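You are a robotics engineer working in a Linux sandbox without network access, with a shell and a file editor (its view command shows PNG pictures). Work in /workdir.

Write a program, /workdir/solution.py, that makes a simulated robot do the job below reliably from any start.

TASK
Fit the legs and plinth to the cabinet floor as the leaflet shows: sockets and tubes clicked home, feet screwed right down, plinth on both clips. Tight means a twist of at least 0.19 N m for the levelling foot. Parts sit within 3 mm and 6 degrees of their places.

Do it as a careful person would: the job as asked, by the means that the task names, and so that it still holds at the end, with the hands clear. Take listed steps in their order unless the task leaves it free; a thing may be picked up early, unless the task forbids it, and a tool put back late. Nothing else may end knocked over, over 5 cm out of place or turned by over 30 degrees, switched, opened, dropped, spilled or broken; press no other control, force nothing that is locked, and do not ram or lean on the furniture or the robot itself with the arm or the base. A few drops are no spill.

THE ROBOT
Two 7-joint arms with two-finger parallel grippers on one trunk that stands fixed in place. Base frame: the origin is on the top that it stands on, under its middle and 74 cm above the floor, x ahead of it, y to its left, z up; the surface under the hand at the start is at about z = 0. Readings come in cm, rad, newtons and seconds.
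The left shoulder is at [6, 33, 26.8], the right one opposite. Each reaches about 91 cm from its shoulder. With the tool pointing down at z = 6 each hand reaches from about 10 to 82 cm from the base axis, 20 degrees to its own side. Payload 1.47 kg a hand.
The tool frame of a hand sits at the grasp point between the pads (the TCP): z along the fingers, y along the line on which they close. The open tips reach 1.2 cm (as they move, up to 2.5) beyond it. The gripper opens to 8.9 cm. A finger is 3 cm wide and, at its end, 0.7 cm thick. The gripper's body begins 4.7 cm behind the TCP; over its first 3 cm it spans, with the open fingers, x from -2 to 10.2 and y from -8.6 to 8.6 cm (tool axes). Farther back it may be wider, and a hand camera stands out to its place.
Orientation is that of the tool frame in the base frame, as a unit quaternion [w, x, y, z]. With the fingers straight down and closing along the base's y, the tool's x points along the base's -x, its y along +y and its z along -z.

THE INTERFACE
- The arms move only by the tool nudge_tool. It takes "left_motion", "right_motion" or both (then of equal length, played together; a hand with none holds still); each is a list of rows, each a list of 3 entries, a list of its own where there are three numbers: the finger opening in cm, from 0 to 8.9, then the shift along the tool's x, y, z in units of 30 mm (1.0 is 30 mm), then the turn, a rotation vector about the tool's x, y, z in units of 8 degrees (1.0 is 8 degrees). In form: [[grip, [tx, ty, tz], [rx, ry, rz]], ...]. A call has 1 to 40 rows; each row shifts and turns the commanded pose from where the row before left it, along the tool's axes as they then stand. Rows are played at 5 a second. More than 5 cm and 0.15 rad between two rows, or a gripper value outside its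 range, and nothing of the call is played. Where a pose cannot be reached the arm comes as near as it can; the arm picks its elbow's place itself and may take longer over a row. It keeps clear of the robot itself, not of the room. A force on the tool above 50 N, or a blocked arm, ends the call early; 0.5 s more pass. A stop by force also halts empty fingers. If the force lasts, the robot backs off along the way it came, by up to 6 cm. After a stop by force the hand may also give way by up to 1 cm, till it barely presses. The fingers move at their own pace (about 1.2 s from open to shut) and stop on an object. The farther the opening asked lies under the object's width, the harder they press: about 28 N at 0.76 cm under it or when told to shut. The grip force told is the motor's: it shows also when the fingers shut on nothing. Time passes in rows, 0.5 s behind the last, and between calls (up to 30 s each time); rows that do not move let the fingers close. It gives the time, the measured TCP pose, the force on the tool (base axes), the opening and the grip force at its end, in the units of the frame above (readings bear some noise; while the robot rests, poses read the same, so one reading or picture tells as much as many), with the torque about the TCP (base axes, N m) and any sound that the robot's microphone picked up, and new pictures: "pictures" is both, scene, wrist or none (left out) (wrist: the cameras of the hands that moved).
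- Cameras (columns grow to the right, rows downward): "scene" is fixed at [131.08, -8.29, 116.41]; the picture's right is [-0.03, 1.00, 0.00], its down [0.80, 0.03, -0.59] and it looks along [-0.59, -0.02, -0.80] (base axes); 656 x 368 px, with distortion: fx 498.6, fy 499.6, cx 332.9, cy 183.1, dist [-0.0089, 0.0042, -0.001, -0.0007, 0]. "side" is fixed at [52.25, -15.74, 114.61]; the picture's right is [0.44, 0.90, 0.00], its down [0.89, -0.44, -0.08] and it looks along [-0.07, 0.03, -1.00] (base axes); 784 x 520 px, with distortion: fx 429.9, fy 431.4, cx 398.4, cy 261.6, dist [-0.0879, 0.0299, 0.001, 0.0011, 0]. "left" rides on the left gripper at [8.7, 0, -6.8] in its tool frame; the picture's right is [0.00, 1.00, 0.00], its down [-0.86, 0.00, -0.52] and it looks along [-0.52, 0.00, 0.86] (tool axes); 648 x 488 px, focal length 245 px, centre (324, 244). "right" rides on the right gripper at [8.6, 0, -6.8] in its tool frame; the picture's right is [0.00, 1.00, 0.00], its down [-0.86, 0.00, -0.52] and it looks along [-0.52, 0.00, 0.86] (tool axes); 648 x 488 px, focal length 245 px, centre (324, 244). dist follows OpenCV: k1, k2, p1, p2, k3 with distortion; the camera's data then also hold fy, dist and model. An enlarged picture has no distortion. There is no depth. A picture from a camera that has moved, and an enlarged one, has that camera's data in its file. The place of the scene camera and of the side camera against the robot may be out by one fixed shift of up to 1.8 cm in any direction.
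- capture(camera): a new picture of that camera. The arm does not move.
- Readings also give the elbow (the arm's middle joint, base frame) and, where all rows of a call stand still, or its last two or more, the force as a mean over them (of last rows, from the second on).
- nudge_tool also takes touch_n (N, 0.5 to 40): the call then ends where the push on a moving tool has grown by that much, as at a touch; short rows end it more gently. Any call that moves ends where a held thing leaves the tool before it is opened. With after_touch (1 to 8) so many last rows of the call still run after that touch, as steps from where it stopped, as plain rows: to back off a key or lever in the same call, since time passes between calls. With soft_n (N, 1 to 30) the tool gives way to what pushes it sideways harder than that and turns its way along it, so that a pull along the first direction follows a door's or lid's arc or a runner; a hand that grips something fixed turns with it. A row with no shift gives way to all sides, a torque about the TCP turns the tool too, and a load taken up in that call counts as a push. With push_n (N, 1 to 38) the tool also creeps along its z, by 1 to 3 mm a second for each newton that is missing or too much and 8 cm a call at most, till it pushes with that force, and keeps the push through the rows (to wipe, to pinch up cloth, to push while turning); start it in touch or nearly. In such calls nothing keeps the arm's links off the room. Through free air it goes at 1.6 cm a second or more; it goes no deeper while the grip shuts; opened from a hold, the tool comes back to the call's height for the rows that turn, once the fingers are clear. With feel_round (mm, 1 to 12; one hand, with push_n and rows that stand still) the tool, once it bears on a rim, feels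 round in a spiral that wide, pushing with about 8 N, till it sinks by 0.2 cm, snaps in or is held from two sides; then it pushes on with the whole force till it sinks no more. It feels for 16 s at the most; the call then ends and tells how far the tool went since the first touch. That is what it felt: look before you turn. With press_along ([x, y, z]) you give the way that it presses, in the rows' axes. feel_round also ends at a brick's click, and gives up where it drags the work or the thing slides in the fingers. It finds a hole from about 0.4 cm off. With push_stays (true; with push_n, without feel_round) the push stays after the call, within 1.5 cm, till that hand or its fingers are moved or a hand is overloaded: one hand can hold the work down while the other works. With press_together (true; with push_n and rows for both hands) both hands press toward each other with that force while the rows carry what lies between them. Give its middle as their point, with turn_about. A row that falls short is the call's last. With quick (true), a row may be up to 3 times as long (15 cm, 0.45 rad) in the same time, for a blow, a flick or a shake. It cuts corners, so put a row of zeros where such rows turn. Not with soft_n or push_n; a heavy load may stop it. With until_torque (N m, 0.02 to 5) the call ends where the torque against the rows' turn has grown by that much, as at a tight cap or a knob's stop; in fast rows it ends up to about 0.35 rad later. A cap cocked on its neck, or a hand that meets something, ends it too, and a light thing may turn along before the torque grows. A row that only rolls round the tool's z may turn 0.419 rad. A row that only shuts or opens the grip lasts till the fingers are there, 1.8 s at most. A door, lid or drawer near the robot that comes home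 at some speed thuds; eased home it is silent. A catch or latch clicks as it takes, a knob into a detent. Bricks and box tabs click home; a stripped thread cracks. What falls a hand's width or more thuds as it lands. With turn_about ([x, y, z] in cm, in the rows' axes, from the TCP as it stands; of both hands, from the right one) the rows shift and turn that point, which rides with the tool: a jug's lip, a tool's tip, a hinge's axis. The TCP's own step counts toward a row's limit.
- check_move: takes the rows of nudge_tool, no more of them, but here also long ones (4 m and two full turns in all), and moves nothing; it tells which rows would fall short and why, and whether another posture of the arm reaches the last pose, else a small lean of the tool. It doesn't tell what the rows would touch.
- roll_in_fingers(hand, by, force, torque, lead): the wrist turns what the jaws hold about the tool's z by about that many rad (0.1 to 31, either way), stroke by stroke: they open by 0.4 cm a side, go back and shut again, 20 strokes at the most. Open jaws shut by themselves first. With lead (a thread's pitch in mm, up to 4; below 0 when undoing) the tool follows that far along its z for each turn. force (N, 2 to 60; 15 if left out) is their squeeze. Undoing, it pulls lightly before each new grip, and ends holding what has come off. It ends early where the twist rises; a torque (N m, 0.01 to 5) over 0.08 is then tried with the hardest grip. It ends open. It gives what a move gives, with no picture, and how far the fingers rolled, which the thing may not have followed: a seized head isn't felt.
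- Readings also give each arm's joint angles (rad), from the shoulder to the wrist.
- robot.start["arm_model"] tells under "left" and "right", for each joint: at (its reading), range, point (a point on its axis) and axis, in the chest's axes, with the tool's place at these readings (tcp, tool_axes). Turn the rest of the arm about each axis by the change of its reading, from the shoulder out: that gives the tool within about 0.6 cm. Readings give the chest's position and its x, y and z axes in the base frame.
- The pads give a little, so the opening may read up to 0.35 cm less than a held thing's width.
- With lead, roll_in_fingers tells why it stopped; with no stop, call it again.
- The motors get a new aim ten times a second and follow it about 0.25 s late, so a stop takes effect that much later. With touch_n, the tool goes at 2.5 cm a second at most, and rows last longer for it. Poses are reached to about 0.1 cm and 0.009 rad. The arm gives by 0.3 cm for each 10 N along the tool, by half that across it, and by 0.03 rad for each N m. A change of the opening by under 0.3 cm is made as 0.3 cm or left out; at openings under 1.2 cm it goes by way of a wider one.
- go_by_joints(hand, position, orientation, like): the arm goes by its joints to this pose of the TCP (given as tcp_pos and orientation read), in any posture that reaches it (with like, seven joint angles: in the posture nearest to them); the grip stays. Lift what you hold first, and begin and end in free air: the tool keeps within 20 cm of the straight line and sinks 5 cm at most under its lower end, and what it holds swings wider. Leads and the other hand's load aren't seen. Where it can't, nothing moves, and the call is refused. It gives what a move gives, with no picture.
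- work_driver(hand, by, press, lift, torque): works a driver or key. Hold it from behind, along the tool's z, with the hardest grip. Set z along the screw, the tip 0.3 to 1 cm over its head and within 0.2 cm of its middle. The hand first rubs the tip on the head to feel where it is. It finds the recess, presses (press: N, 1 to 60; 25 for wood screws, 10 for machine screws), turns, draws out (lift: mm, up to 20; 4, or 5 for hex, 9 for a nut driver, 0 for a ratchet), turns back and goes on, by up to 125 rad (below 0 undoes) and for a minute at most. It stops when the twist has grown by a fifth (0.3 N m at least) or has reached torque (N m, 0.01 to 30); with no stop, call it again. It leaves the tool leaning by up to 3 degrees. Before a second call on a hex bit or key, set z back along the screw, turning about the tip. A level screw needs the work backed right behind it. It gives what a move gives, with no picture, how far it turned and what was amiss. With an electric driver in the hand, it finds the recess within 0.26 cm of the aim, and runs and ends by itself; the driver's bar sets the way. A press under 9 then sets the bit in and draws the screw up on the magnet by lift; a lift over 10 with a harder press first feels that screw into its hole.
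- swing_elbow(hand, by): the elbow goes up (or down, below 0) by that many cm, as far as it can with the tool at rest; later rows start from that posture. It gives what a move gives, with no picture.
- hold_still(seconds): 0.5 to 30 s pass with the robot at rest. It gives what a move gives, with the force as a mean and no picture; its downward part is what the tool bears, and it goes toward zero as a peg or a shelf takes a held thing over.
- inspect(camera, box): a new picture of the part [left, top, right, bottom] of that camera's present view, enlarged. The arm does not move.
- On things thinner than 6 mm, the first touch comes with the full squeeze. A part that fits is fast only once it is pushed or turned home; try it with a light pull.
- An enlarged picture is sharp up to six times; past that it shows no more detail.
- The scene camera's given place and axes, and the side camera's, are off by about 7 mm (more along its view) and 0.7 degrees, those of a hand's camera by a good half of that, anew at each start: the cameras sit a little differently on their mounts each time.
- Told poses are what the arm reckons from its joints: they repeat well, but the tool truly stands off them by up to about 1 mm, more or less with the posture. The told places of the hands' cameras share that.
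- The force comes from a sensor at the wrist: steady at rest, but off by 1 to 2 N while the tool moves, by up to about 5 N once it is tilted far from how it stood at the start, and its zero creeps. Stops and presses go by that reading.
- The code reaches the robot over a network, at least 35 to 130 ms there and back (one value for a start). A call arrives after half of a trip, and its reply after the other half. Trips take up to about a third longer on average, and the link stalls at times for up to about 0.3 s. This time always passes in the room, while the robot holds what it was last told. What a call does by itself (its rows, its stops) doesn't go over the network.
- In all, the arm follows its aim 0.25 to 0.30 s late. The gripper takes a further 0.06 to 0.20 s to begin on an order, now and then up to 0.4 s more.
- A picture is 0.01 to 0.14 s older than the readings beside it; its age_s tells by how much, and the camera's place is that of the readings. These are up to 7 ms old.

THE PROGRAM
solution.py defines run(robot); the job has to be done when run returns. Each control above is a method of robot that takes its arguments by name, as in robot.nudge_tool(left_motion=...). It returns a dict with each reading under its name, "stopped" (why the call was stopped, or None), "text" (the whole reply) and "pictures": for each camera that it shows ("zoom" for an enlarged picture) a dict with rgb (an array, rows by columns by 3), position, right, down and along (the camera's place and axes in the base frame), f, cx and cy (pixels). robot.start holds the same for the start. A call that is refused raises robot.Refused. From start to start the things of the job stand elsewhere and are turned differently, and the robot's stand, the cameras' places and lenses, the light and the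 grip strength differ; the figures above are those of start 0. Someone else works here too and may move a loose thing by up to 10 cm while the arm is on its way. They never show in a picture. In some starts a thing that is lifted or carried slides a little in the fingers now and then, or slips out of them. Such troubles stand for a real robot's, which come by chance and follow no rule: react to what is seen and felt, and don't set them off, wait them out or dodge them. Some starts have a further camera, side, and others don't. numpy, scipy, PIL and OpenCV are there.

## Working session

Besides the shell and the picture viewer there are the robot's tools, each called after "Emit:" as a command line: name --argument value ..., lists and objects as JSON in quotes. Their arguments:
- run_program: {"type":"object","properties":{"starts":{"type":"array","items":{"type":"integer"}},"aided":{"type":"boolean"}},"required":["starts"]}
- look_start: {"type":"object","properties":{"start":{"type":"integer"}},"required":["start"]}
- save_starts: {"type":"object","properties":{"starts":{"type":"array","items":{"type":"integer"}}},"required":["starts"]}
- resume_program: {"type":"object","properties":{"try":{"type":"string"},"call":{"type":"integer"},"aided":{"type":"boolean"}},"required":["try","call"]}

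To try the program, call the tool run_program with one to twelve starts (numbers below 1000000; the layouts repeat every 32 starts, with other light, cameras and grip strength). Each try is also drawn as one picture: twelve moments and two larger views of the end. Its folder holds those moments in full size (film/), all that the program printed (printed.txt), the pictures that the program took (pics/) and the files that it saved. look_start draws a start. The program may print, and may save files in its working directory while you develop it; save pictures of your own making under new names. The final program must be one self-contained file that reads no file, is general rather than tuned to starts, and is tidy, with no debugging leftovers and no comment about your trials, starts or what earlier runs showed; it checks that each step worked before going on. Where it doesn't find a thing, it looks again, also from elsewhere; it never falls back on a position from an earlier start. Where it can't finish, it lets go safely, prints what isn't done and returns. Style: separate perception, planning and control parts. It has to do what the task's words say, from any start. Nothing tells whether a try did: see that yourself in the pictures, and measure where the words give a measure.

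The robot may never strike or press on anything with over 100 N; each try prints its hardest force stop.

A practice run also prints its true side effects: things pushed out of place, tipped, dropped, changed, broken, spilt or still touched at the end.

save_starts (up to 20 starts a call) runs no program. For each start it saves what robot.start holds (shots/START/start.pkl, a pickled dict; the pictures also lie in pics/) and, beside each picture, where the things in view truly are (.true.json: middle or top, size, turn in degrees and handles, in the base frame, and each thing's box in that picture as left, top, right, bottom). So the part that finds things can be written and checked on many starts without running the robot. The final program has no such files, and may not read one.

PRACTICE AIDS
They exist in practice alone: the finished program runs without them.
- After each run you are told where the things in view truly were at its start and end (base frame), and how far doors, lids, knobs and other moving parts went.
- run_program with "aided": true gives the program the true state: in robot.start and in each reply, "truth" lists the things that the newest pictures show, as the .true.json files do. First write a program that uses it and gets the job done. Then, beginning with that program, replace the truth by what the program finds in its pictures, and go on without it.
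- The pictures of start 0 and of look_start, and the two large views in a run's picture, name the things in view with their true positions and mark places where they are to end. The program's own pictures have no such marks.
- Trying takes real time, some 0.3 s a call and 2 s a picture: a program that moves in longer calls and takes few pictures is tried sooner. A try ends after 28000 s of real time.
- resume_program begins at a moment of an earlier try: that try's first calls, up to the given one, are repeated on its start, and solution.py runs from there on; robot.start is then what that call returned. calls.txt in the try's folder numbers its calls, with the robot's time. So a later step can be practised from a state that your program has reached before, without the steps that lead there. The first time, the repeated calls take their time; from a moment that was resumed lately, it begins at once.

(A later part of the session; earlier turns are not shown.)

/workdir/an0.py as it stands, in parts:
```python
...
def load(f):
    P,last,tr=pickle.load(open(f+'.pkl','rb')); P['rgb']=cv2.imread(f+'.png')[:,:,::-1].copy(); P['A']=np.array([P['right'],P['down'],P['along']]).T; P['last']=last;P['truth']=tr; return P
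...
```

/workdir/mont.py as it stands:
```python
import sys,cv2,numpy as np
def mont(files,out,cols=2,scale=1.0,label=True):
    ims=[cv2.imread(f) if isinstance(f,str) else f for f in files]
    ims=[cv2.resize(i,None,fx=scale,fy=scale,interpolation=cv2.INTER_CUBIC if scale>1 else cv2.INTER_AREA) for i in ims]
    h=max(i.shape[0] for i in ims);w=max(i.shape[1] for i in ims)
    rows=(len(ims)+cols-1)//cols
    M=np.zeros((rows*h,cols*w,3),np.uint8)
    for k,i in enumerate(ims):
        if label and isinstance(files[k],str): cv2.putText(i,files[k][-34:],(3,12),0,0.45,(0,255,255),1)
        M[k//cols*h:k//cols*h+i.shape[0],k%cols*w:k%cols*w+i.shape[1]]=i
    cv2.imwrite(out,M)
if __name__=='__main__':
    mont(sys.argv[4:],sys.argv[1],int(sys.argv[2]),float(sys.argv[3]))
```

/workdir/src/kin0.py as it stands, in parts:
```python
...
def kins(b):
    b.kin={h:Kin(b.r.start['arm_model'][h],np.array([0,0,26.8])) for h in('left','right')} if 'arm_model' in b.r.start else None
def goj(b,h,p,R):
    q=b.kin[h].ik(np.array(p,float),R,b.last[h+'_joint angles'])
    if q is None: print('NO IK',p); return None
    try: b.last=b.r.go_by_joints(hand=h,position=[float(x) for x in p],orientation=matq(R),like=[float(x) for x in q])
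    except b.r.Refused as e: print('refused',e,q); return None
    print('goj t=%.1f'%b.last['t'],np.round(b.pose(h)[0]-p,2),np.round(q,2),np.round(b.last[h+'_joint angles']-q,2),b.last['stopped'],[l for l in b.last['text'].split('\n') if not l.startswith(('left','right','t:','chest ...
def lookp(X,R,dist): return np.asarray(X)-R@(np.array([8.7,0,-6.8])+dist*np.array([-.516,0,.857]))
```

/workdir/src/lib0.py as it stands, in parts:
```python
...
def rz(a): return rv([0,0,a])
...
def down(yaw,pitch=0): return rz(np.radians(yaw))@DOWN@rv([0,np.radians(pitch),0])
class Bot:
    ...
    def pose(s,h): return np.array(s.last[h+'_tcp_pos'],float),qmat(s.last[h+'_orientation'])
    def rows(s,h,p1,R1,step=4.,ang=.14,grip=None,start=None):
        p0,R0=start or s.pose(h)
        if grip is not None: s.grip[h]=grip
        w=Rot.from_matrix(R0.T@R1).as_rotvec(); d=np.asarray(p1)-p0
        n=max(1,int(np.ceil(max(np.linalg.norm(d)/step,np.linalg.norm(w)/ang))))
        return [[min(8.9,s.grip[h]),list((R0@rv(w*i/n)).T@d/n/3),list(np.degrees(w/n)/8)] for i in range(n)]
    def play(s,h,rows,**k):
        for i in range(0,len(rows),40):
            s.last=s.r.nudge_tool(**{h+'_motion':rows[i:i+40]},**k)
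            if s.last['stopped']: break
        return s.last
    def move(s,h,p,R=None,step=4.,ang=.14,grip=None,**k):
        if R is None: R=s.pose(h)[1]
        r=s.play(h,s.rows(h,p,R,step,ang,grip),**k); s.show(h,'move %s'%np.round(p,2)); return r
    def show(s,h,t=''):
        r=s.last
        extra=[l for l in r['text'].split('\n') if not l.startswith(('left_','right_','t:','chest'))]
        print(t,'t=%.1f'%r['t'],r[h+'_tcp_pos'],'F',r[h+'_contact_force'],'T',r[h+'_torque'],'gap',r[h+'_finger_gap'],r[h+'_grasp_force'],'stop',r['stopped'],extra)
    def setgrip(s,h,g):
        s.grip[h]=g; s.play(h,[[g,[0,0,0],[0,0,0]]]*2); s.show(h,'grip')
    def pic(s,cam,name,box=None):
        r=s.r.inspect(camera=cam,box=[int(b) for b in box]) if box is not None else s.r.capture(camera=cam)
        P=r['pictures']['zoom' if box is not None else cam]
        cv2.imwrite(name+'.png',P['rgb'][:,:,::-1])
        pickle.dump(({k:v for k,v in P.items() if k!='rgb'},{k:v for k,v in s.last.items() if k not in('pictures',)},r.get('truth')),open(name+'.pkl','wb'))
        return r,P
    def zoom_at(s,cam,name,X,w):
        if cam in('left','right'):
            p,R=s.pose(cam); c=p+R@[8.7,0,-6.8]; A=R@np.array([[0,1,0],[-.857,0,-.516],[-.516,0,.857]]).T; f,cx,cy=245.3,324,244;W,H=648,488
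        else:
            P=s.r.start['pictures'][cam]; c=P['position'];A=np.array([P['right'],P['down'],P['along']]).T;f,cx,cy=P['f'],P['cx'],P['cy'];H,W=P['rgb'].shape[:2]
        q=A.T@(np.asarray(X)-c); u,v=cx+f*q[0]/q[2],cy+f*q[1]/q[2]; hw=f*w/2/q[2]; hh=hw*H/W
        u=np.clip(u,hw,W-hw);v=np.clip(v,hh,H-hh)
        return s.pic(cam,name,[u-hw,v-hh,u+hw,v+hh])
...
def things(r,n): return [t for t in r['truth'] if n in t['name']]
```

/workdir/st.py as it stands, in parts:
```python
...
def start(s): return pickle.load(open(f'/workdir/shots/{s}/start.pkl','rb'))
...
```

View /workdir/tmp/m.png

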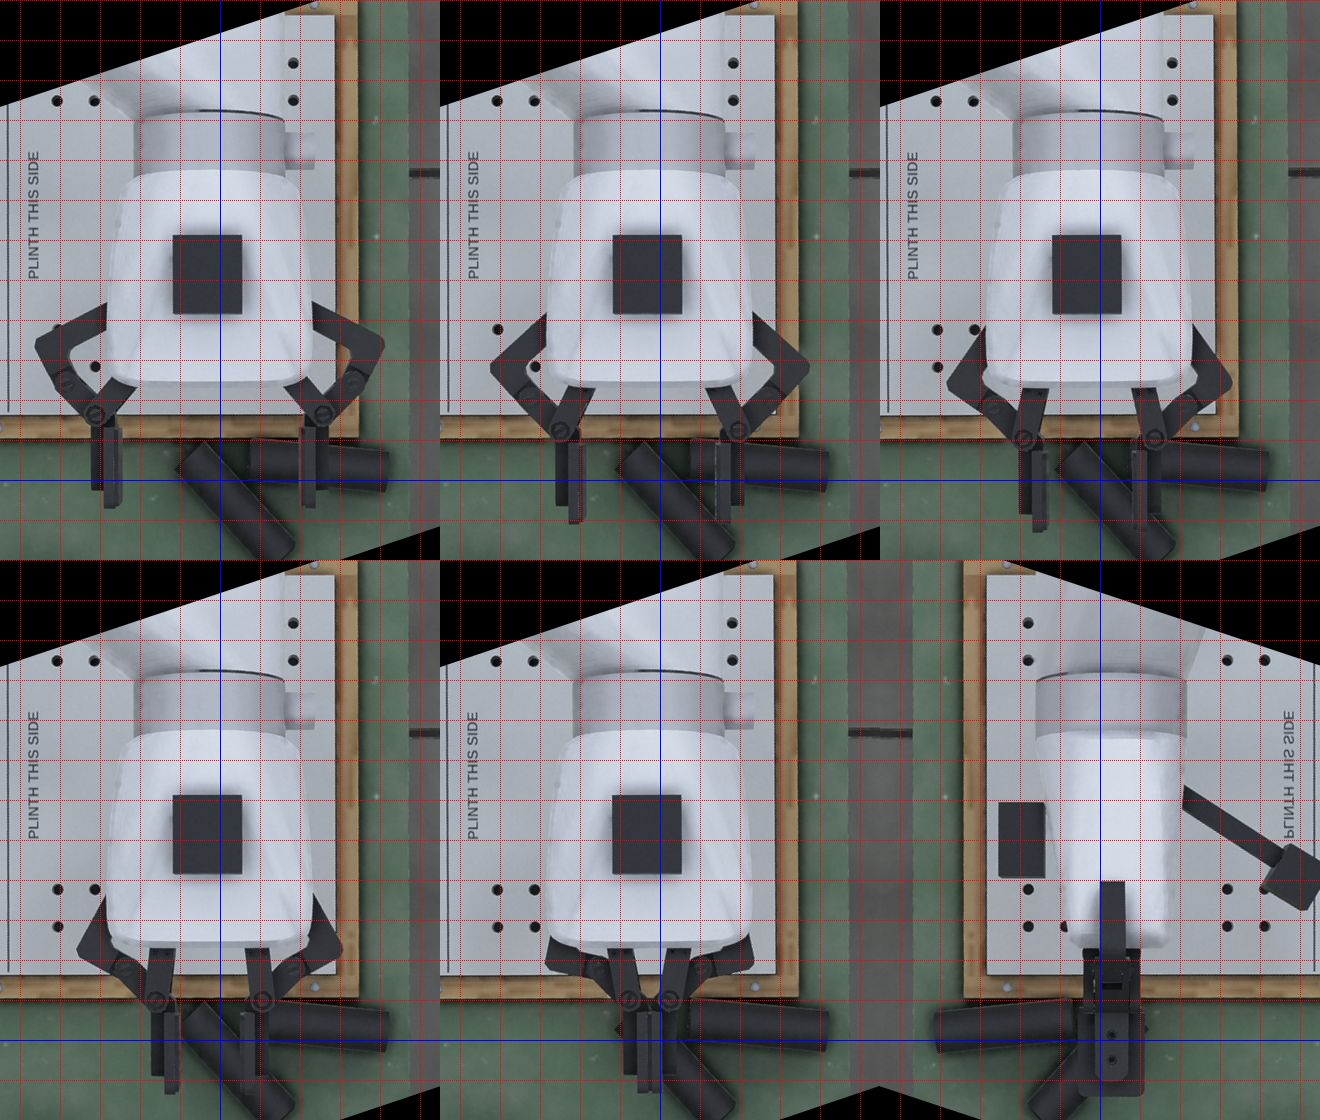

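```bash
cd /workdir
cat > src/e3.py <<'E'
STILL=lambda g,n:[[g,[0,0,0],[0,0,0]]]*n
def tr(b,cam,n):
    r=b.r.capture(camera=cam); print('   TRUTH',[(t['centre'],t['yaw'],t['tilt'],t['foot_top_z']) for t in things(r,n) if t['centre'][2]>2.6])
def run(robot):
    b=Bot(robot); kins(b)
    C=np.array([40.45,-11.2,1.8]); S=[C+rz(np.radians(135))@[u,v,0] for u,v in[(10,6),(-10,6),(10,-9),(-10,-9)]]
    goj(b,'right',[45,-35,35],down(10))
    h='left'
    for (x,y,yaw),st,y2 in[((25.5,8,120),S[1],135),((22.2,16.4,148),S[0],135),((15.4,-4.1,105),S[3],135)]:
        goj(b,h,[x,y,11],down(yaw)); b.move(h,[x,y,3.9],step=1.5,grip=5.5); b.setgrip(h,2.5); p=b.pose(h)[0]; b.move(h,[x,y,11],step=2)
        goj(b,h,st+[0,0,9],down(y2)); b.move(h,st+[0,0,4.6],down(y2),step=1); b.move(h,st+[0,0,4.4],down(y2),step=1); tr(b,h,'socket')
        b.move(h,st+[0,0,2.5],step=.1,touch_n=3)
        for F in(8,16,24,32):
            b.play(h,STILL(2.5,6),push_n=F); b.show(h,'push%d'%F)
        b.setgrip(h,5.5); b.move(h,st+[0,0,12]); tr(b,h,'socket')
    goj(b,h,[25,30,25],down(100))
    h='right'
    for (x,y,yaw),st,y2 in[((67.9,-29.9,29),S[0],135),((60.2,-22.5,-3),S[1],135)]:
        a=rz(np.radians(yaw))@[1,0,0]; R=down(yaw+180,45); print(R.T@a)
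        p=np.array([x,y,1.55])-2.5*a+[0,0,1.5]
        b.setgrip(h,4.2)
        goj(b,h,p+[0,0,22],R); b.move(h,p,step=1,touch_n=8); b.setgrip(h,1.5); b.pic(h,'t0'); b.move(h,p+[0,0,22],step=2)
        tr(b,h,'tube')
        break
E
cat src/lib0.py src/kin0.py src/e3.py > solution.py; sed -i "s/'left_','right_','t:'/'left_','right_','left j','right j','t:'/" solution.py src/lib0.py
```

```text
(no output)
```

Emit:
run_program --starts '[0]' --aided true

```text
start 0: the program ran to its end; ended at 109 s after 57 calls; force stops 0; side effects: unit leg3 is still touched; picture: runs/005_start0/film.png
truly, at the start (base frame, cm): plinth clip middle [31.6, 12.2, 1.9], turned 56.0 degrees; plinth clip middle [6.9, 20.8, 1.9], turned 22.0 degrees; plinth board middle [69.3, -40.3, 7.5], turned 45.0 degrees; leg socket middle [25.5, 8.0, 2.1], turned 120.0 degrees; leg tube middle [62.4, -15.9, 1.5], turned -58.0 degrees; levelling foot middle [55.1, -37.9, 2.5], turned -31.0 degrees; leg socket middle [22.2, 16.4, 2.1], turned 148.0 degrees; leg tube middle [78.2, -23.3, 1.5], turned 26.0 degrees; levelling foot middle [43.2, -41.1, 2.5], turned -39.0 degrees; leg socket middle [15.4, -4.1, 2.1], turned -165.0 degrees; leg tube middle [60.2, -22.5, 1.5], turned -3.0 degrees; levelling foot middle [33.4, -39.0, 2.5], turned -162.0 degrees; leg socket middle [10.0, 8.7, 2.1], turned -42.0 degrees; leg tube middle [67.9, -29.9, 1.5], turned 29.0 degrees; levelling foot middle [80.7, -41.4, 2.5], turned -132.0 degrees; cabinet floor panel middle [40.4, -11.2, 0.9], turned 135.0 degrees
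truly, at the end (base frame, cm): plinth clip middle [31.6, 12.2, 1.9], turned 56.0 degrees; plinth clip middle [6.9, 20.8, 1.9], turned 22.0 degrees; plinth board middle [69.3, -40.3, 7.5], turned 45.0 degrees; leg socket middle [43.2, -22.6, 3.1], turned 135.0 degrees; leg tube middle [62.4, -15.9, 1.5], turned -58.0 degrees; levelling foot middle [55.1, -37.9, 2.5], turned -31.0 degrees; leg socket middle [29.1, -8.3, 3.0], turned 135.0 degrees; leg tube middle [78.2, -23.3, 1.5], turned 26.0 degrees; levelling foot middle [43.2, -41.1, 2.5], turned -39.0 degrees; leg socket middle [53.9, -11.9, 3.0], turned -135.0 degrees; leg tube middle [60.2, -22.5, 1.5], turned -3.0 degrees; levelling foot middle [33.4, -39.0, 2.5], turned -162.0 degrees; leg socket middle [10.0, 8.7, 2.1], turned -42.0 degrees; leg tube middle [67.9, -29.8, 23.5], turned -56.0 degrees; levelling foot middle [80.7, -41.4, 2.5], turned -132.0 degrees; cabinet floor panel middle [40.4, -11.2, 0.9], turned 135.0 degrees
] [ 0.01  0.   -0.01 -0.01  0.01  0.   -0.  ] None []
move [ 53.89 -11.91   6.4 ] t=70.3 [53.88, -11.89, 6.43] F [0.0, 0.0, -0.2] T [0.0, 0.01, -0.01] gap 3.97 27.8 stop None []
move [ 53.89 -11.91   6.2 ] t=71.1 [53.88, -11.88, 6.21] F [0.4, 0.0, -0.1] T [-0.02, 0.07, -0.01] gap 3.97 27.6 stop None []
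   TRUTH [([43.2, -22.5, 3.1], 135.0, 0, [1.0, 5.1]), ([29.1, -8.3, 3.0], 135.0, 0, [0.9, 5.0]), ([53.9, -11.9, 4.3], -135.0, 0, [2.2, 6.4])]
move [ 53.89 -11.91   4.3 ] t=74.8 [53.9, -11.92, 5.0] F [-0.1, 0.1, 0.2] T [-0.03, -0.03, 0.0] gap 3.97 27.6 stop stopped in row 15 (left hand): the force on the tool changed by as much as was asked; the commanded pose now lies on the row's line, as far along as the tool got ["stopped in row 15 (left hand): the force on the tool changed by as much as was asked; the commanded pose now lies on the row's line, as far along as the tool got"]
push8 t=76.6 [53.92, -11.93, 4.99] F [-4.2, 3.8, 8.2] T [0.06, 0.04, -0.04] gap 3.97 27.4 stop None []
push16 t=78.4 [53.92, -11.93, 4.98] F [-7.8, 7.2, 16.2] T [0.19, 0.19, -0.03] gap 3.97 27.5 stop None []
push24 t=80.2 [53.91, -12.0, 4.84] F [-11.3, 9.6, 23.6] T [0.26, 0.25, -0.05] gap 3.97 28.0 stop None ['heard: snap']
push32 t=82.0 [53.92, -12.01, 4.81] F [-15.2, 13.3, 31.5] T [0.35, 0.38, 0.0] gap 3.97 27.7 stop None []
grip t=83.8 [53.89, -11.97, 4.81] F [0.1, 0.3, 0.0] T [-0.04, 0.01, -0.02] gap 5.47 0.1 stop None []
move [ 53.89 -11.91  13.8 ] t=85.2 [53.87, -11.86, 11.85] F [0.1, -0.2, 0.0] T [0.04, 0.03, 0.0] gap 5.47 0.0 stop None []
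   TRUTH [([43.2, -22.6, 3.1], 135.0, 0, [1.0, 5.1]), ([29.1, -8.3, 3.0], 135.0, 0, [0.9, 5.0]), ([53.9, -11.9, 3.0], -135.0, 0, [0.9, 5.0])]
goj t=88.1 [-0.04  0.01 -0.05] [ 0.16 -1.07  0.    2.74 -0.    1.47 -1.24] [ 0.02 -0.   -0.01  0.   -0.01 -0.    0.02] None []
[ 7.07106781e-01 -1.67080162e-16  7.07106781e-01]
grip t=89.9 [45.01, -35.0, 35.02] F [0.3, 0.3, 0.0] T [-0.05, 0.03, 0.01] gap 4.16 0.1 stop None []
goj t=95.5 [-0.03  0.   -0.08] [-0.01  0.09  0.    2.12  1.04  0.42 -1.38] [ 0.09  0.   -0.09  0.    0.02 -0.   -0.01] None []
move [ 65.71 -31.11   3.05] t=104.9 [65.61, -31.21, 3.06] F [0.2, 0.3, 0.1] T [-0.03, 0.02, -0.01] gap 4.16 0.2 stop None []
grip t=106.5 [65.62, -31.22, 3.1] F [0.4, 0.1, 0.5] T [-0.05, 0.03, 0.0] gap 3.07 27.8 stop None []
move [ 65.71 -31.11  25.05] t=109.3 [65.64, -31.07, 25.02] F [0.2, 0.5, -0.5] T [-0.05, 0.0, -0.02] gap 3.07 27.8 stop None []
   TRUTH [([67.9, -29.8, 23.5], -56.0, 90, [21.9, 25.0])]
```

```bash
cd /workdir; d=$(ls -d runs/*|tail -1); grep -v "^goj" $d/printed.txt | cut -c1-330 | grep -E "push|TRUTH|touch" | head -30
```

```text
   TRUTH [([43.3, -22.5, 4.3], 135.0, 0, [2.3, 6.4])]
push8 t=25.1 [43.26, -22.45, 4.95] F [-3.5, 4.6, 8.2] T [0.12, 0.03, 0.07] gap 3.97 27.7 stop None []
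push16 t=26.9 [43.3, -22.52, 4.95] F [-4.9, 8.3, 15.3] T [0.24, 0.13, 0.11] gap 3.97 27.8 stop None []
push24 t=28.6 [43.32, -22.57, 4.94] F [-7.5, 11.6, 23.3] T [0.33, 0.23, 0.16] gap 3.97 28.3 stop None []
push32 t=30.5 [43.31, -22.57, 4.93] F [-10.9, 16.0, 31.2] T [0.48, 0.23, 0.14] gap 3.97 28.3 stop None []
   TRUTH [([43.3, -22.6, 3.1], 135.0, 0, [1.0, 5.1])]
   TRUTH [([43.3, -22.6, 3.1], 135.0, 0, [1.0, 5.1]), ([29.0, -8.4, 4.3], 135.0, 0, [2.2, 6.4])]
push8 t=51.4 [29.2, -8.45, 4.94] F [0.9, 2.9, 9.0] T [0.07, 0.01, 0.04] gap 3.97 28.0 stop None []
push16 t=53.3 [29.23, -8.48, 4.93] F [-1.4, 5.3, 16.7] T [0.17, 0.04, 0.03] gap 3.97 28.0 stop None []
push24 t=55.1 [29.23, -8.48, 4.92] F [-3.2, 8.4, 23.5] T [0.23, 0.1, 0.09] gap 3.97 27.4 stop None []
push32 t=56.9 [29.22, -8.47, 4.86] F [-5.3, 13.4, 31.5] T [0.3, 0.11, 0.07] gap 3.97 27.9 stop None ['heard: snap']
   TRUTH [([43.2, -22.5, 3.1], 135.0, 0, [1.0, 5.1]), ([29.1, -8.3, 3.0], 135.0, 0, [0.9, 5.0])]
   TRUTH [([43.2, -22.5, 3.1], 135.0, 0, [1.0, 5.1]), ([29.1, -8.3, 3.0], 135.0, 0, [0.9, 5.0]), ([53.9, -11.9, 4.3], -135.0, 0, [2.2, 6.4])]
push8 t=76.6 [53.92, -11.93, 4.99] F [-4.2, 3.8, 8.2] T [0.06, 0.04, -0.04] gap 3.97 27.4 stop None []
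push16 t=78.4 [53.92, -11.93, 4.98] F [-7.8, 7.2, 16.2] T [0.19, 0.19, -0.03] gap 3.97 27.5 stop None []
push24 t=80.2 [53.91, -12.0, 4.84] F [-11.3, 9.6, 23.6] T [0.26, 0.25, -0.05] gap 3.97 28.0 stop None ['heard: snap']
push32 t=82.0 [53.92, -12.01, 4.81] F [-15.2, 13.3, 31.5] T [0.35, 0.38, 0.0] gap 3.97 27.7 stop None []
   TRUTH [([43.2, -22.6, 3.1], 135.0, 0, [1.0, 5.1]), ([29.1, -8.3, 3.0], 135.0, 0, [0.9, 5.0]), ([53.9, -11.9, 3.0], -135.0, 0, [0.9, 5.0])]
   TRUTH [([67.9, -29.8, 23.5], -56.0, 90, [21.9, 25.0])]
```

```bash
cd /workdir; tail -3 runs/005_start0/calls.txt | cut -c1-200; cat >> src/kin0.py <<'E'
STILL=lambda g,n:[[g,[0,0,0],[0,0,0]]]*n
def tr(b,cam,n,z=2.6):
    r=b.r.capture(camera=cam); T=[t for t in things(r,n) if t['centre'][2]>z]; print('   TRUTH',[(t['centre'],t['yaw'],t['tilt'],t['foot_top_z']) for t in T]); return T
E
python3 - <<'E'
import pickle
m=pickle.load(open('/workdir/shots/0/start.pkl','rb'))['arm_model']
s=open('/workdir/src/kin0.py').read()
s=s.replace("b.r.start['arm_model'][h]","AM[h]").replace(" if 'arm_model' in b.r.start else None","")+"AM=%r\n"%m
open('/workdir/src/kin0.py','w').write(s)
s=open('/workdir/src/lib0.py').read()
s=s.replace("'t:','chest'))]","'t:','chest','stopped'))]").replace("'stop',r['stopped']","'stop',(r['stopped'] or '')[:110]")
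open('/workdir/src/lib0.py','w').write(s)
E
cat > src/e4.py <<'E'
def run(robot):
    b=Bot(robot); kins(b); print('arm_model' in robot.start)
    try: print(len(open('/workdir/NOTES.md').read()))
    except Exception as e: print(e)
    C=np.array([40.4,-11.2,1.8]); S=[C+rz(np.radians(135))@[u,v,0] for u,v in[(10,6),(-10,6),(10,-9),(-10,-9)]]
    h='right'; b.grip[h]=1.5
    at=np.array([.7071,0,.7071]); end=np.array([.707,0,2.83])+5.2*at
    def insert(st,yaw,soft):
        R=down(yaw,-45); p=st+[0,0,4.2]-R@end
        goj(b,h,p+[0,0,10],R); b.move(h,p,R,step=2)
        T=min(tr(b,h,'tube'),key=lambda t:np.linalg.norm(t['centre'][:2]-st[:2])); p=b.pose(h)[0]; p[:2]+=st[:2]-T['centre'][:2]
        b.move(h,p,R); b.pic(h,'i%d'%soft)
        b.move(h,p-[0,0,4.5],R,step=.3,touch_n=5); tr(b,h,'tube')
        b.setgrip(h,4.5); b.move(h,b.pose(h)[0]+[0,0,10],R); tr(b,h,'tube')
        goj(b,h,st+[0,0,17],down(135)); b.zoom_at(h,'j%d'%soft,st+[0,0,10.8],7)
        b.move(h,st+[0,0,11],step=1.5); b.setgrip(h,1.5)
        for F in(10,20,28,36):
            try: b.play(h,STILL(1.5,6),push_n=F,**({'soft_n':2} if soft else {})); b.show(h,'push%d'%F)
            except robot.Refused as e: print(e)
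        b.setgrip(h,4.5); b.move(h,st+[0,0,20]); tr(b,h,'tube')
    insert(S[0],60,1)
    goj(b,h,S[1]+[0,0,22],down(135)); b.move(h,S[1]+[0,0,3.1],grip=5.5,step=2); b.setgrip(h,2.5)
    for F in(10,20,28,36):
        b.play(h,STILL(2.5,6),push_n=F,soft_n=2); b.show(h,'push%d'%F)
    b.setgrip(h,5.5); b.move(h,S[1]+[0,0,22]); tr(b,h,'socket')
    x,y,yaw=78.2,-23.3,26
    a=rz(np.radians(yaw))@[1,0,0]; R=down(yaw+180,45)
    p=np.array([x,y,1.55])-2.5*a+[0,0,1.5]
    b.setgrip(h,4.2)
    goj(b,h,p+[0,0,22],R); b.move(h,p+[0,0,2],step=2); b.move(h,p,step=1,touch_n=8); b.setgrip(h,1.5); b.pic(h,'t0'); b.move(h,p+[0,0,22],step=2)
    insert(S[1],45,0)
E
cat src/lib0.py src/kin0.py src/e4.py > solution.py
```

```text
55 106.5 s capture
56 109.3 s nudge_tool
57 109.4 s capture
```

Emit:
resume_program --try "005_start0" --call 56 --aided true

```text
start 0: the program ran to its end; ended at 197 s after 59 calls; force stops 0; side effects: none; picture: runs/006_start0/film.png
truly, at the start (base frame, cm): plinth clip middle [31.6, 12.2, 1.9], turned 56.0 degrees; plinth clip middle [6.9, 20.8, 1.9], turned 22.0 degrees; plinth board middle [69.3, -40.3, 7.5], turned 45.0 degrees; leg socket middle [25.5, 8.0, 2.1], turned 120.0 degrees; leg tube middle [62.4, -15.9, 1.5], turned -58.0 degrees; levelling foot middle [55.1, -37.9, 2.5], turned -31.0 degrees; leg socket middle [22.2, 16.4, 2.1], turned 148.0 degrees; leg tube middle [78.2, -23.3, 1.5], turned 26.0 degrees; levelling foot middle [43.2, -41.1, 2.5], turned -39.0 degrees; leg socket middle [15.4, -4.1, 2.1], turned -165.0 degrees; leg tube middle [60.2, -22.5, 1.5], turned -3.0 degrees; levelling foot middle [33.4, -39.0, 2.5], turned -162.0 degrees; leg socket middle [10.0, 8.7, 2.1], turned -42.0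 degrees; leg tube middle [67.9, -29.9, 1.5], turned 29.0 degrees; levelling foot middle [80.7, -41.4, 2.5], turned -132.0 degrees; cabinet floor panel middle [40.4, -11.2, 0.9], turned 135.0 degrees
truly, at the end (base frame, cm): plinth clip middle [31.6, 12.2, 1.9], turned 56.0 degrees; plinth clip middle [6.9, 20.8, 1.9], turned 22.0 degrees; plinth board middle [69.3, -40.2, 7.5], turned 44.0 degrees; leg socket middle [43.2, -22.5, 3.0], turned 135.0 degrees; leg tube middle [62.4, -15.9, 1.5], turned -58.0 degrees; levelling foot middle [55.1, -37.9, 2.5], turned -31.0 degrees; leg socket middle [29.1, -8.4, 3.0], turned 135.0 degrees; leg tube middle [43.2, -22.5, 7.6], turned -93.0 degrees; levelling foot middle [43.2, -41.1, 2.5], turned -39.0 degrees; leg socket middle [53.8, -11.9, 3.0], turned -135.0 degrees; leg tube middle [60.2, -22.5, 1.5], turned -3.0 degrees; levelling foot middle [33.4, -39.0, 2.5], turned -162.0 degrees; leg socket middle [10.0, 8.7, 2.1], turned -42.0 degrees; leg tube middle [29.1, -8.4, 7.6], turned -104.0 degrees; levelling foot middle [80.7, -41.4, 2.5], turned -132.0 degrees; cabinet floor panel middle [40.4, -11.2, 0.9], turned 135.0 degrees
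anged by as much as was asked; the commanded pose now l []
grip t=166.5 [76.0, -24.23, 3.79] F [0.6, 0.1, 2.9] T [-0.03, -0.07, -0.05] gap 3.28 27.6 stop  []
move [ 75.95 -24.4   25.05] t=169.5 [75.95, -24.44, 24.92] F [0.0, 0.2, -0.4] T [-0.02, 0.0, -0.01] gap 3.23 28.0 stop  []
goj t=174.2 [-0.01  0.05  0.05] [ 0.1  -0.7   0.    2.85  0.99  0.56  1.71] [-0.02  0.    0.02 -0.    0.01  0.01 -0.01] None []
move [ 42.17 -23.58  13.7 ] t=176.0 [42.2, -23.6, 13.69] F [0.0, 0.2, -0.3] T [-0.02, 0.01, 0.01] gap 3.23 28.2 stop  []
   TRUTH [([43.7, -21.9, 11.4], -94.0, 5, [6.1, 16.8]), ([29.0, -8.4, 7.6], -104.0, 0, [2.4, 12.8])]
move [ 41.73 -24.21  13.69] t=176.9 [41.64, -24.19, 13.67] F [0.1, 0.4, -0.1] T [-0.06, 0.02, -0.03] gap 3.23 28.0 stop  []
move [ 41.73 -24.21   9.19] t=178.9 [41.77, -24.24, 12.3] F [0.1, 0.0, -0.1] T [-0.04, 0.02, 0.0] gap 3.23 27.6 stop stopped in row 7 (right hand): the force on the tool changed by as much as was asked; the commanded pose now l []
   TRUTH [([43.3, -22.5, 10.1], -94.0, 5, [4.7, 15.4]), ([29.0, -8.4, 7.6], -104.0, 0, [2.4, 12.8])]
grip t=180.4 [41.78, -24.23, 12.3] F [0.2, 0.2, 0.1] T [-0.03, 0.01, 0.0] gap 4.51 0.0 stop  []
move [ 41.78 -24.23  22.3 ] t=181.6 [41.71, -24.23, 22.33] F [0.1, 0.5, -0.1] T [-0.04, -0.01, -0.01] gap 4.51 0.1 stop  []
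   TRUTH [([43.2, -22.5, 7.7], -93.0, 0, [2.5, 12.9]), ([29.0, -8.4, 7.6], -104.0, 0, [2.4, 12.8])]
goj t=183.7 [ 0.05 -0.04  0.05] [ 0.27 -0.23  0.    2.4  -0.    0.97  1.06] [-0.02 -0.    0.02 -0.    0.01  0.   -0.01] None []
move [ 43.23 -22.51  12.8 ] t=185.4 [43.23, -22.49, 12.76] F [-0.1, 0.4, 0.1] T [-0.06, -0.01, 0.01] gap 4.51 0.0 stop  []
grip t=187.0 [43.24, -22.49, 12.77] F [-0.2, 0.4, 0.3] T [-0.06, -0.04, 0.0] gap 3.2 27.5 stop  []
push10 t=188.8 [43.27, -22.47, 12.75] F [-3.3, -0.8, 10.2] T [-0.13, 0.18, 0.0] gap 3.2 27.5 stop  []
push20 t=190.6 [43.36, -22.47, 12.76] F [-6.5, -2.1, 19.7] T [-0.23, 0.4, 0.01] gap 3.2 28.1 stop  []
push28 t=192.4 [43.44, -22.53, 12.31] F [-6.4, -4.8, 25.1] T [-0.37, 0.38, 0.02] gap 3.2 27.6 stop  []
push36 t=194.2 [43.41, -22.63, 10.23] F [-7.1, -6.6, 22.8] T [-0.22, 0.23, 0.08] gap 3.2 27.7 stop  ['heard: snap']
grip t=195.8 [43.39, -22.65, 10.22] F [0.0, 0.3, 0.3] T [-0.05, -0.01, 0.01] gap 4.48 0.1 stop  []
move [ 43.23 -22.51  21.8 ] t=197.0 [43.04, -22.38, 20.73] F [0.2, 0.1, -0.5] T [-0.01, 0.03, 0.0] gap 4.48 0.1 stop  []
   TRUTH [([43.2, -22.5, 7.6], -93.0, 0, [2.4, 12.8]), ([29.1, -8.4, 7.6], -104.0, 0, [2.4, 12.8])]
```

```bash
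cd /workdir; d=$(ls -d runs/*|tail -1); cat $d/printed.txt | cut -c1-250 | head -32; python3 mont.py tmp/m.png 3 0.8 $d/[ij][01].png $d/t0.png
```

```text
True
1755
goj t=114.5 [-0.01 -0.02 -0.06] [ 0.76 -1.13  0.    3.13  0.51  0.43  2.46] [-0.02  0.    0.03 -0.    0.05  0.01 -0.04] None []
move [28.34 -9.67 13.7 ] t=115.3 [28.36, -9.68, 22.62] F [0.0, 0.2, -0.4] T [-0.03, -0.02, -0.01] gap 3.07 27.8 stop  ["right hand out of reach, approached as far as the arm can: row 1 (row 1: the arm would meet the robot's body; short by 0.9 cm and 
   TRUTH [([29.2, -8.3, 20.0], -120.0, 0, [14.8, 25.2])]
move [28.25 -9.75 22.62] t=116.2 [28.25, -9.78, 22.59] F [0.0, 0.5, -0.4] T [-0.04, -0.01, -0.02] gap 3.07 27.9 stop  []
move [28.25 -9.75 18.12] t=119.8 [28.25, -9.77, 22.6] F [0.1, 0.4, -0.3] T [-0.05, 0.01, -0.01] gap 3.07 27.3 stop  []
   TRUTH [([29.1, -8.4, 20.0], -121.0, 0, [14.8, 25.2])]
grip t=121.3 [28.27, -9.78, 22.49] F [0.2, 0.3, 0.1] T [-0.04, 0.02, 0.01] gap 4.51 0.0 stop  ['heard: thud']
move [28.27 -9.78 32.49] t=122.5 [28.15, -9.74, 32.56] F [0.0, 0.2, -0.1] T [-0.01, -0.01, 0.0] gap 4.51 0.0 stop  []
   TRUTH [([29.2, -8.3, 7.7], -104.0, 0, [2.5, 12.9])]
goj t=124.4 [-0.03  0.01  0.  ] [ 0.82 -0.41  0.    2.56 -0.    0.99  1.6 ] [-0.03  0.    0.03 -0.    0.01  0.   -0.01] None []
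move [29.09 -8.37 12.8 ] t=126.1 [29.19, -8.4, 12.76] F [0.0, 0.2, 0.2] T [-0.03, 0.0, 0.0] gap 4.51 0.1 stop  []
grip t=127.7 [29.18, -8.4, 12.76] F [0.1, 0.1, 0.4] T [-0.03, 0.03, 0.01] gap 3.07 28.3 stop  []
push10 t=129.5 [29.24, -8.26, 12.75] F [-0.4, -0.6, 9.5] T [-0.09, 0.04, 0.01] gap 3.07 27.6 stop  []
push20 t=131.3 [29.19, -8.34, 12.64] F [-1.5, -1.6, 18.7] T [-0.1, 0.06, 0.02] gap 3.07 28.0 stop  ['heard: snap']
push28 t=133.1 [29.18, -8.34, 12.63] F [0.2, -2.1, 28.9] T [-0.09, 0.01, 0.02] gap 3.07 27.8 stop  []
push36 t=134.9 [29.13, -8.4, 11.24] F [1.3, 3.1, 23.1] T [0.03, -0.01, 0.07] gap 3.07 27.7 stop  []
grip t=136.7 [29.12, -8.43, 11.23] F [0.0, 0.4, 0.1] T [-0.06, 0.0, 0.01] gap 4.51 0.1 stop  []
move [29.09 -8.37 21.8 ] t=137.9 [28.72, -8.9, 20.46] F [0.2, 0.2, -0.1] T [-0.03, 0.04, 0.0] gap 4.51 0.1 stop  []
   TRUTH [([29.1, -8.4, 7.6], -104.0, 0, [2.4, 12.8])]
goj t=140.2 [0.02 0.09 0.  ] [ 0.27 -0.28  0.    2.3  -0.    1.12  1.06] [-0.01  0.    0.01 -0.    0.01  0.   -0.01] None []
move [ 43.23 -22.51   4.9 ] t=143.6 [43.31, -22.68, 4.92] F [-0.1, 0.4, 0.3] T [-0.06, -0.01, 0.01] gap 5.52 0.0 stop  []
grip t=145.2 [43.24, -22.65, 4.96] F [-0.1, 0.3, 0.3] T [-0.05, -0.02, 0.0] gap 3.97 28.3 stop  []
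push10 t=147.0 [43.26, -22.63, 4.94] F [-1.8, 0.9, 10.2] T [-0.06, 0.09, -0.04] gap 3.97 28.1 stop  []
push20 t=148.8 [43.28, -22.61, 4.93] F [-1.4, -0.6, 18.9] T [-0.06, 0.03, -0.02] gap 3.97 27.9 stop  []
push28 t=150.6 [43.23, -22.61, 4.81] F [-2.9, 0.3, 28.9] T [-0.13, 0.21, -0.05] gap 3.97 28.0 stop  ['heard: snap']
push36 t=152.4 [43.23, -22.6, 4.8] F [0.2, -1.4, 34.5] T [0.01, 0.08, 0.03] gap 3.97 28.3 stop  []
grip t=154.2 [43.22, -22.61, 4.8] F [0.1, 0.4, 0.2] T [-0.05, 0.01, 0.0] gap 5.47 0.1 stop  []
move [ 43.23 -22.51  23.8 ] t=156.0 [42.72, -22.77, 21.87] F [0.1, 0.4, -0.1] T [-0.06, 0.0, 0.01] gap 5.47 0.0 stop  []
   TRUTH [([43.2, -22.5, 3.0], 135.0, 0, [0.9, 5.0]), ([29.0, -8.4, 3.0], 135.0, 0, [0.9, 5.0]), ([53.8, -11.9, 3.0], -135.0, 0, [0.9, 5.0])]
grip t=157.4 [42.73, -22.76, 21.87] F [0.1, 0.4, 0.1] T [-0.07, 0.01, 0.0] gap 4.19 0.1 stop  []
```

View /workdir/tmp/m.png

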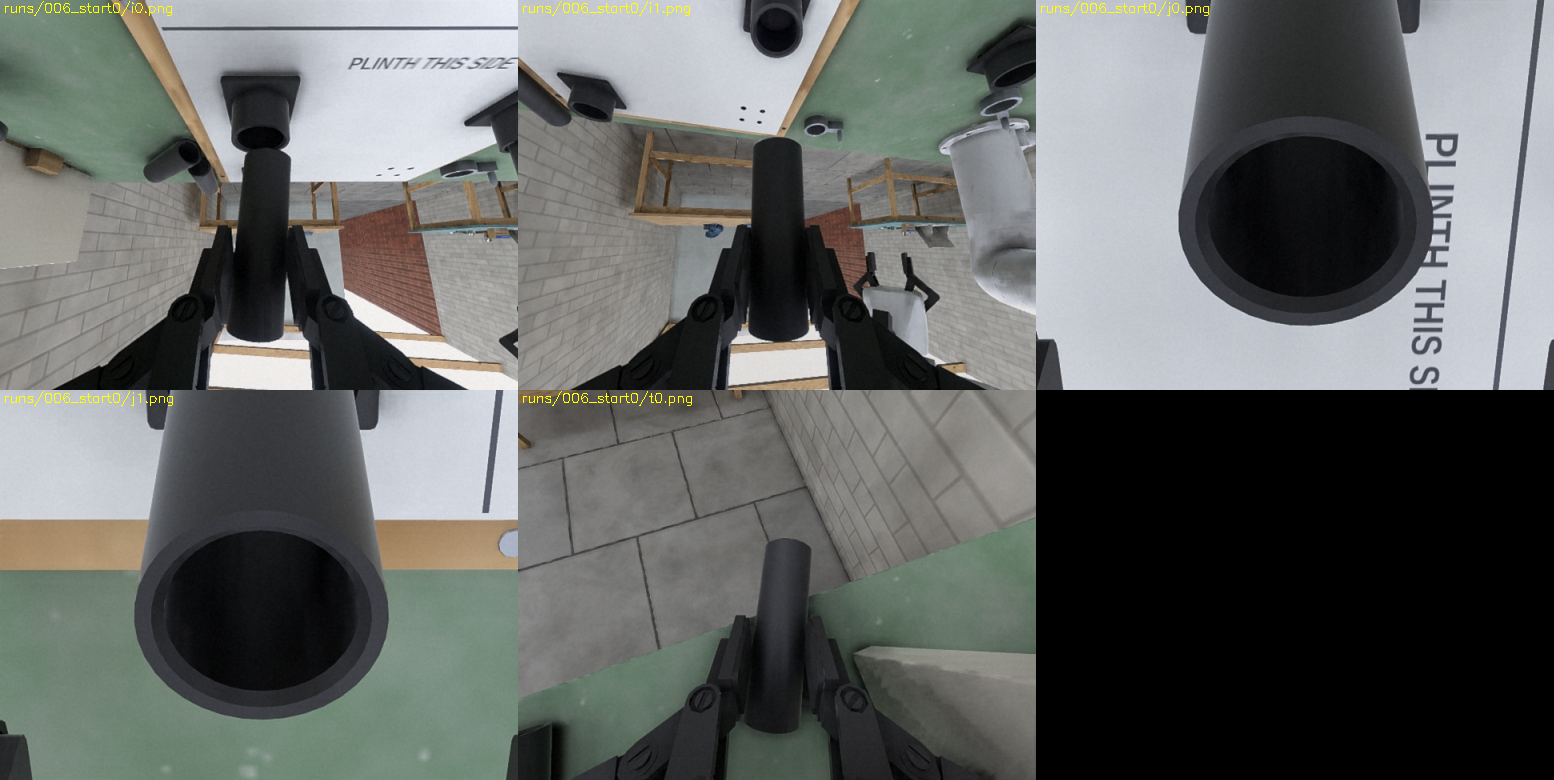

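```bash
cd /workdir
tail -2 runs/006_start0/calls.txt
cat > src/e5.py <<'E'
def run(robot):
    b=Bot(robot); kins(b)
    C=np.array([40.4,-11.2,1.8]); S=[C+rz(np.radians(135))@[u,v,0] for u,v in[(10,6),(-10,6),(10,-9),(-10,-9)]]
    goj(b,'right',[50,-35,30],down(100))
    h='left'
    for (x,y,yaw),st,off in[((31.6,12.2,56),S[1],90),((6.9,20.8,22),S[0],90)]:
        c=np.array([x,y,0])-1.4*rz(np.radians(yaw))[:,1]
        b.setgrip(h,5.5)
        if not goj(b,h,c+[0,0,10],down(yaw+off)):
            print(robot.check_move(left_motion=b.rows(h,c+[0,0,3.1],down(yaw+off)))['text'][-600:]); continue
        b.move(h,c+[0,0,3.1],step=1.5); b.setgrip(h,2.5); b.move(h,c+[0,0,18],step=3)
        goj(b,h,st+[0,0,16],down(135+off)); b.move(h,st+[0,0,14.7],down(135+off)); tr(b,h,'clip'); b.pic(h,'k')
        b.move(h,st+[0,0,12],down(135+off),step=.2,touch_n=4)
        b.move(h,st+[0,0,5],down(135+off),step=.5,touch_n=6); tr(b,h,'clip'); b.pic(h,'k2')
        b.setgrip(h,5); b.move(h,st+[0,0,18]); tr(b,h,'clip')
    goj(b,h,[28,25,25],down(150))
    h='right'
    for (x,y),st,man in[((55.1,-37.9),S[1],1),((43.2,-41.1),S[0],0)]:
        R=down(225) if man else down(150); b.setgrip(h,7)
        if man: R=down(-45)
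        goj(b,h,[x,y,24],R); b.move(h,[x,y,7.5],R,step=3);b.move(h,[x,y,5.8],R,step=.5,touch_n=5); b.setgrip(h,4.5); z=b.pose(h)[0][2]; b.move(h,[x,y,24],R,step=3)
        R=down(np.degrees(np.arctan2(st[1]+33,st[0]-6))+180+170)
        goj(b,h,[*st[:2],22],R); p=np.array([*st[:2],13.2+z]); b.move(h,p,R)
        T=min(tr(b,h,'foot'),key=lambda t:np.linalg.norm(t['centre'][:2]-st[:2])); p=b.pose(h)[0]; p[:2]+=st[:2]-T['centre'][:2]
        b.move(h,p,R); b.pic(h,'f%d'%man)
        b.move(h,p-[0,0,3],R,step=.15,touch_n=3); tr(b,h,'foot')
        if man:
            for k in range(6):
                for j in range(2):
                    b.play(h,[[4.5,[0,0,0],[0,0,2.9]]]*7,push_n=5,until_torque=.3); b.show(h,'turn')
                    if b.last['stopped']: break
                tr(b,h,'foot')
                if b.last['stopped']: print(b.last['stopped']); break
                b.setgrip(h,6.8); b.play(h,[[6.8,[0,0,0],[0,0,-2.9]]]*14); b.setgrip(h,4.5)
            b.setgrip(h,4.5)
        else:
            for k in range(2):
                b.last=robot.roll_in_fingers(hand=h,by=31,force=20,torque=.3,lead=3); b.show(h,'roll'); tr(b,h,'foot')
        b.setgrip(h,7); b.move(h,[*st[:2],24]); tr(b,h,'foot');tr(b,h,'tube')
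E
cat src/lib0.py src/kin0.py src/e5.py > solution.py
```

```text
114 197.0 s nudge_tool
115 197.1 s capture
```

Emit:
resume_program --try "006_start0" --call 114 --aided true

```text
start 0: the program ran to its end; ended at 390 s after 79 calls; force stops 0; side effects: none; picture: runs/007_start0/film.png
truly, at the start (base frame, cm): plinth clip middle [31.6, 12.2, 1.9], turned 56.0 degrees; plinth clip middle [6.9, 20.8, 1.9], turned 22.0 degrees; plinth board middle [69.3, -40.3, 7.5], turned 45.0 degrees; leg socket middle [25.5, 8.0, 2.1], turned 120.0 degrees; leg tube middle [62.4, -15.9, 1.5], turned -58.0 degrees; levelling foot middle [55.1, -37.9, 2.5], turned -31.0 degrees; leg socket middle [22.2, 16.4, 2.1], turned 148.0 degrees; leg tube middle [78.2, -23.3, 1.5], turned 26.0 degrees; levelling foot middle [43.2, -41.1, 2.5], turned -39.0 degrees; leg socket middle [15.4, -4.1, 2.1], turned -165.0 degrees; leg tube middle [60.2, -22.5, 1.5], turned -3.0 degrees; levelling foot middle [33.4, -39.0, 2.5], turned -162.0 degrees; leg socket middle [10.0, 8.7, 2.1], turned -42.0 degrees; leg tube middle [67.9, -29.9, 1.5], turned 29.0 degrees; levelling foot middle [80.7, -41.4, 2.5], turned -132.0 degrees; cabinet floor panel middle [40.4, -11.2, 0.9], turned 135.0 degrees
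truly, at the end (base frame, cm): plinth clip middle [42.1, -23.5, 6.9], turned 134.0 degrees; plinth clip middle [6.9, 20.8, 1.9], turned 22.0 degrees; plinth board middle [69.3, -40.2, 7.5], turned 44.0 degrees; leg socket middle [43.2, -22.5, 3.0], turned 135.0 degrees; leg tube middle [62.4, -15.9, 1.5], turned -58.0 degrees; levelling foot middle [43.2, -22.5, 13.9], turned 39.0 degrees; leg socket middle [29.1, -8.3, 3.0], turned 135.0 degrees; leg tube middle [43.2, -22.5, 7.6], turned -94.0 degrees; levelling foot middle [29.1, -8.3, 13.9], turned -173.0 degrees; leg socket middle [53.9, -12.0, 3.0], turned -135.0 degrees; leg tube middle [60.2, -22.5, 1.5], turned -3.0 degrees; levelling foot middle [33.4, -39.0, 2.5], turned -162.0 degrees; leg socket middle [10.0, 8.7, 2.1], turned -42.0 degrees; leg tube middle [29.1, -8.3, 7.6], turned -105.0 degrees; levelling foot middle [80.7, -41.4, 2.5], turned -132.0 degrees; cabinet floor panel middle [40.4, -11.2, 0.9], turned 135.0 degrees
05.0, 0, [2.4, 12.8])]
grip t=285.0 [43.25, -22.49, 24.03] F [0.0, 0.3, -0.1] T [-0.03, 0.0, 0.0] gap 7.01 0.1 stop  []
goj t=287.4 [0.01 0.02 0.  ] [-0.21 -0.31  0.    2.32 -0.    1.13  0.31] [ 0.03  0.   -0.03 -0.   -0.01  0.    0.01] None []
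move [ 43.2 -41.1   7.5] t=289.2 [43.22, -41.14, 7.53] F [-0.3, 0.4, 0.2] T [-0.06, -0.05, 0.0] gap 7.01 0.0 stop  []
move [ 43.2 -41.1   5.8] t=290.6 [43.13, -41.13, 5.8] F [0.0, 0.3, 0.2] T [-0.03, 0.0, 0.01] gap 7.01 0.1 stop  []
grip t=292.2 [43.14, -41.14, 5.84] F [-0.2, 0.1, 0.9] T [-0.03, -0.01, 0.01] gap 5.52 24.1 stop  []
move [ 43.2 -41.1  24. ] t=294.2 [43.13, -40.99, 23.97] F [-0.3, 0.3, -0.3] T [-0.04, -0.04, 0.01] gap 5.52 24.1 stop  []
goj t=298.6 [ 0.04 -0.04  0.07] [ 0.82 -0.44  0.    2.49 -0.    1.09 -2.97] [ 0.02 -0.   -0.02 -0.   -0.01  0.    0.01] None []
move [29.09 -8.37 19.04] t=299.4 [29.07, -8.31, 18.98] F [0.1, 0.6, -0.4] T [-0.08, 0.01, 0.01] gap 5.52 24.3 stop  []
   TRUTH [([43.2, -22.5, 13.9], 39.0, 0, [11.4, 16.3]), ([29.1, -8.3, 15.6], -153.0, 0, [13.1, 18.0])]
move [29.06 -8.38 18.98] t=300.3 [29.08, -8.33, 18.99] F [0.0, 0.4, -0.2] T [-0.04, -0.02, 0.0] gap 5.52 24.3 stop  []
move [29.06 -8.38 15.98] t=302.6 [29.06, -8.39, 18.14] F [0.5, 1.6, -2.1] T [-0.02, -0.02, 0.03] gap 5.52 24.1 stop stopped in row 8 (right hand): the force on the tool changed by as much as was asked; the commanded pose now l []
   TRUTH [([43.2, -22.5, 13.9], 39.0, 0, [11.4, 16.3]), ([29.1, -8.4, 14.8], -152.0, 0, [12.3, 17.2])]
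roll t=375.7 [29.11, -8.39, 17.45] F [-0.2, 0.4, 0.1] T [-0.05, -0.03, 0.0] gap 6.8 0.1 stop the twist at the wrist rose to the torque asked for ['fingers rolled: 18.972', 'strokes: 8']
   TRUTH [([43.2, -22.5, 13.9], 39.0, 0, [11.4, 16.3]), ([29.1, -8.3, 13.9], -169.0, 0, [11.4, 16.3])]
roll t=387.9 [29.12, -8.36, 17.47] F [-0.1, 0.4, -0.1] T [-0.04, -0.02, 0.0] gap 6.88 0.0 stop the twist at the wrist rose to the torque asked for ['fingers rolled: 0.017', 'strokes: 2']
   TRUTH [([43.2, -22.5, 13.9], 39.0, 0, [11.4, 16.3]), ([29.1, -8.3, 13.9], -173.0, 0, [11.4, 16.3])]
grip t=389.0 [29.12, -8.36, 17.47] F [-0.3, 0.4, -0.1] T [-0.05, -0.03, 0.0] gap 6.88 0.2 stop  []
move [29.09 -8.37 24.  ] t=390.1 [29.07, -8.4, 23.99] F [-0.2, 0.5, 0.2] T [-0.06, -0.03, 0.0] gap 6.88 0.0 stop  []
   TRUTH [([43.2, -22.5, 13.9], 39.0, 0, [11.4, 16.3]), ([29.1, -8.3, 13.9], -173.0, 0, [11.4, 16.3])]
   TRUTH [([43.2, -22.5, 7.6], -94.0, 0, [2.4, 12.8]), ([29.1, -8.3, 7.6], -105.0, 0, [2.4, 12.8])]
```

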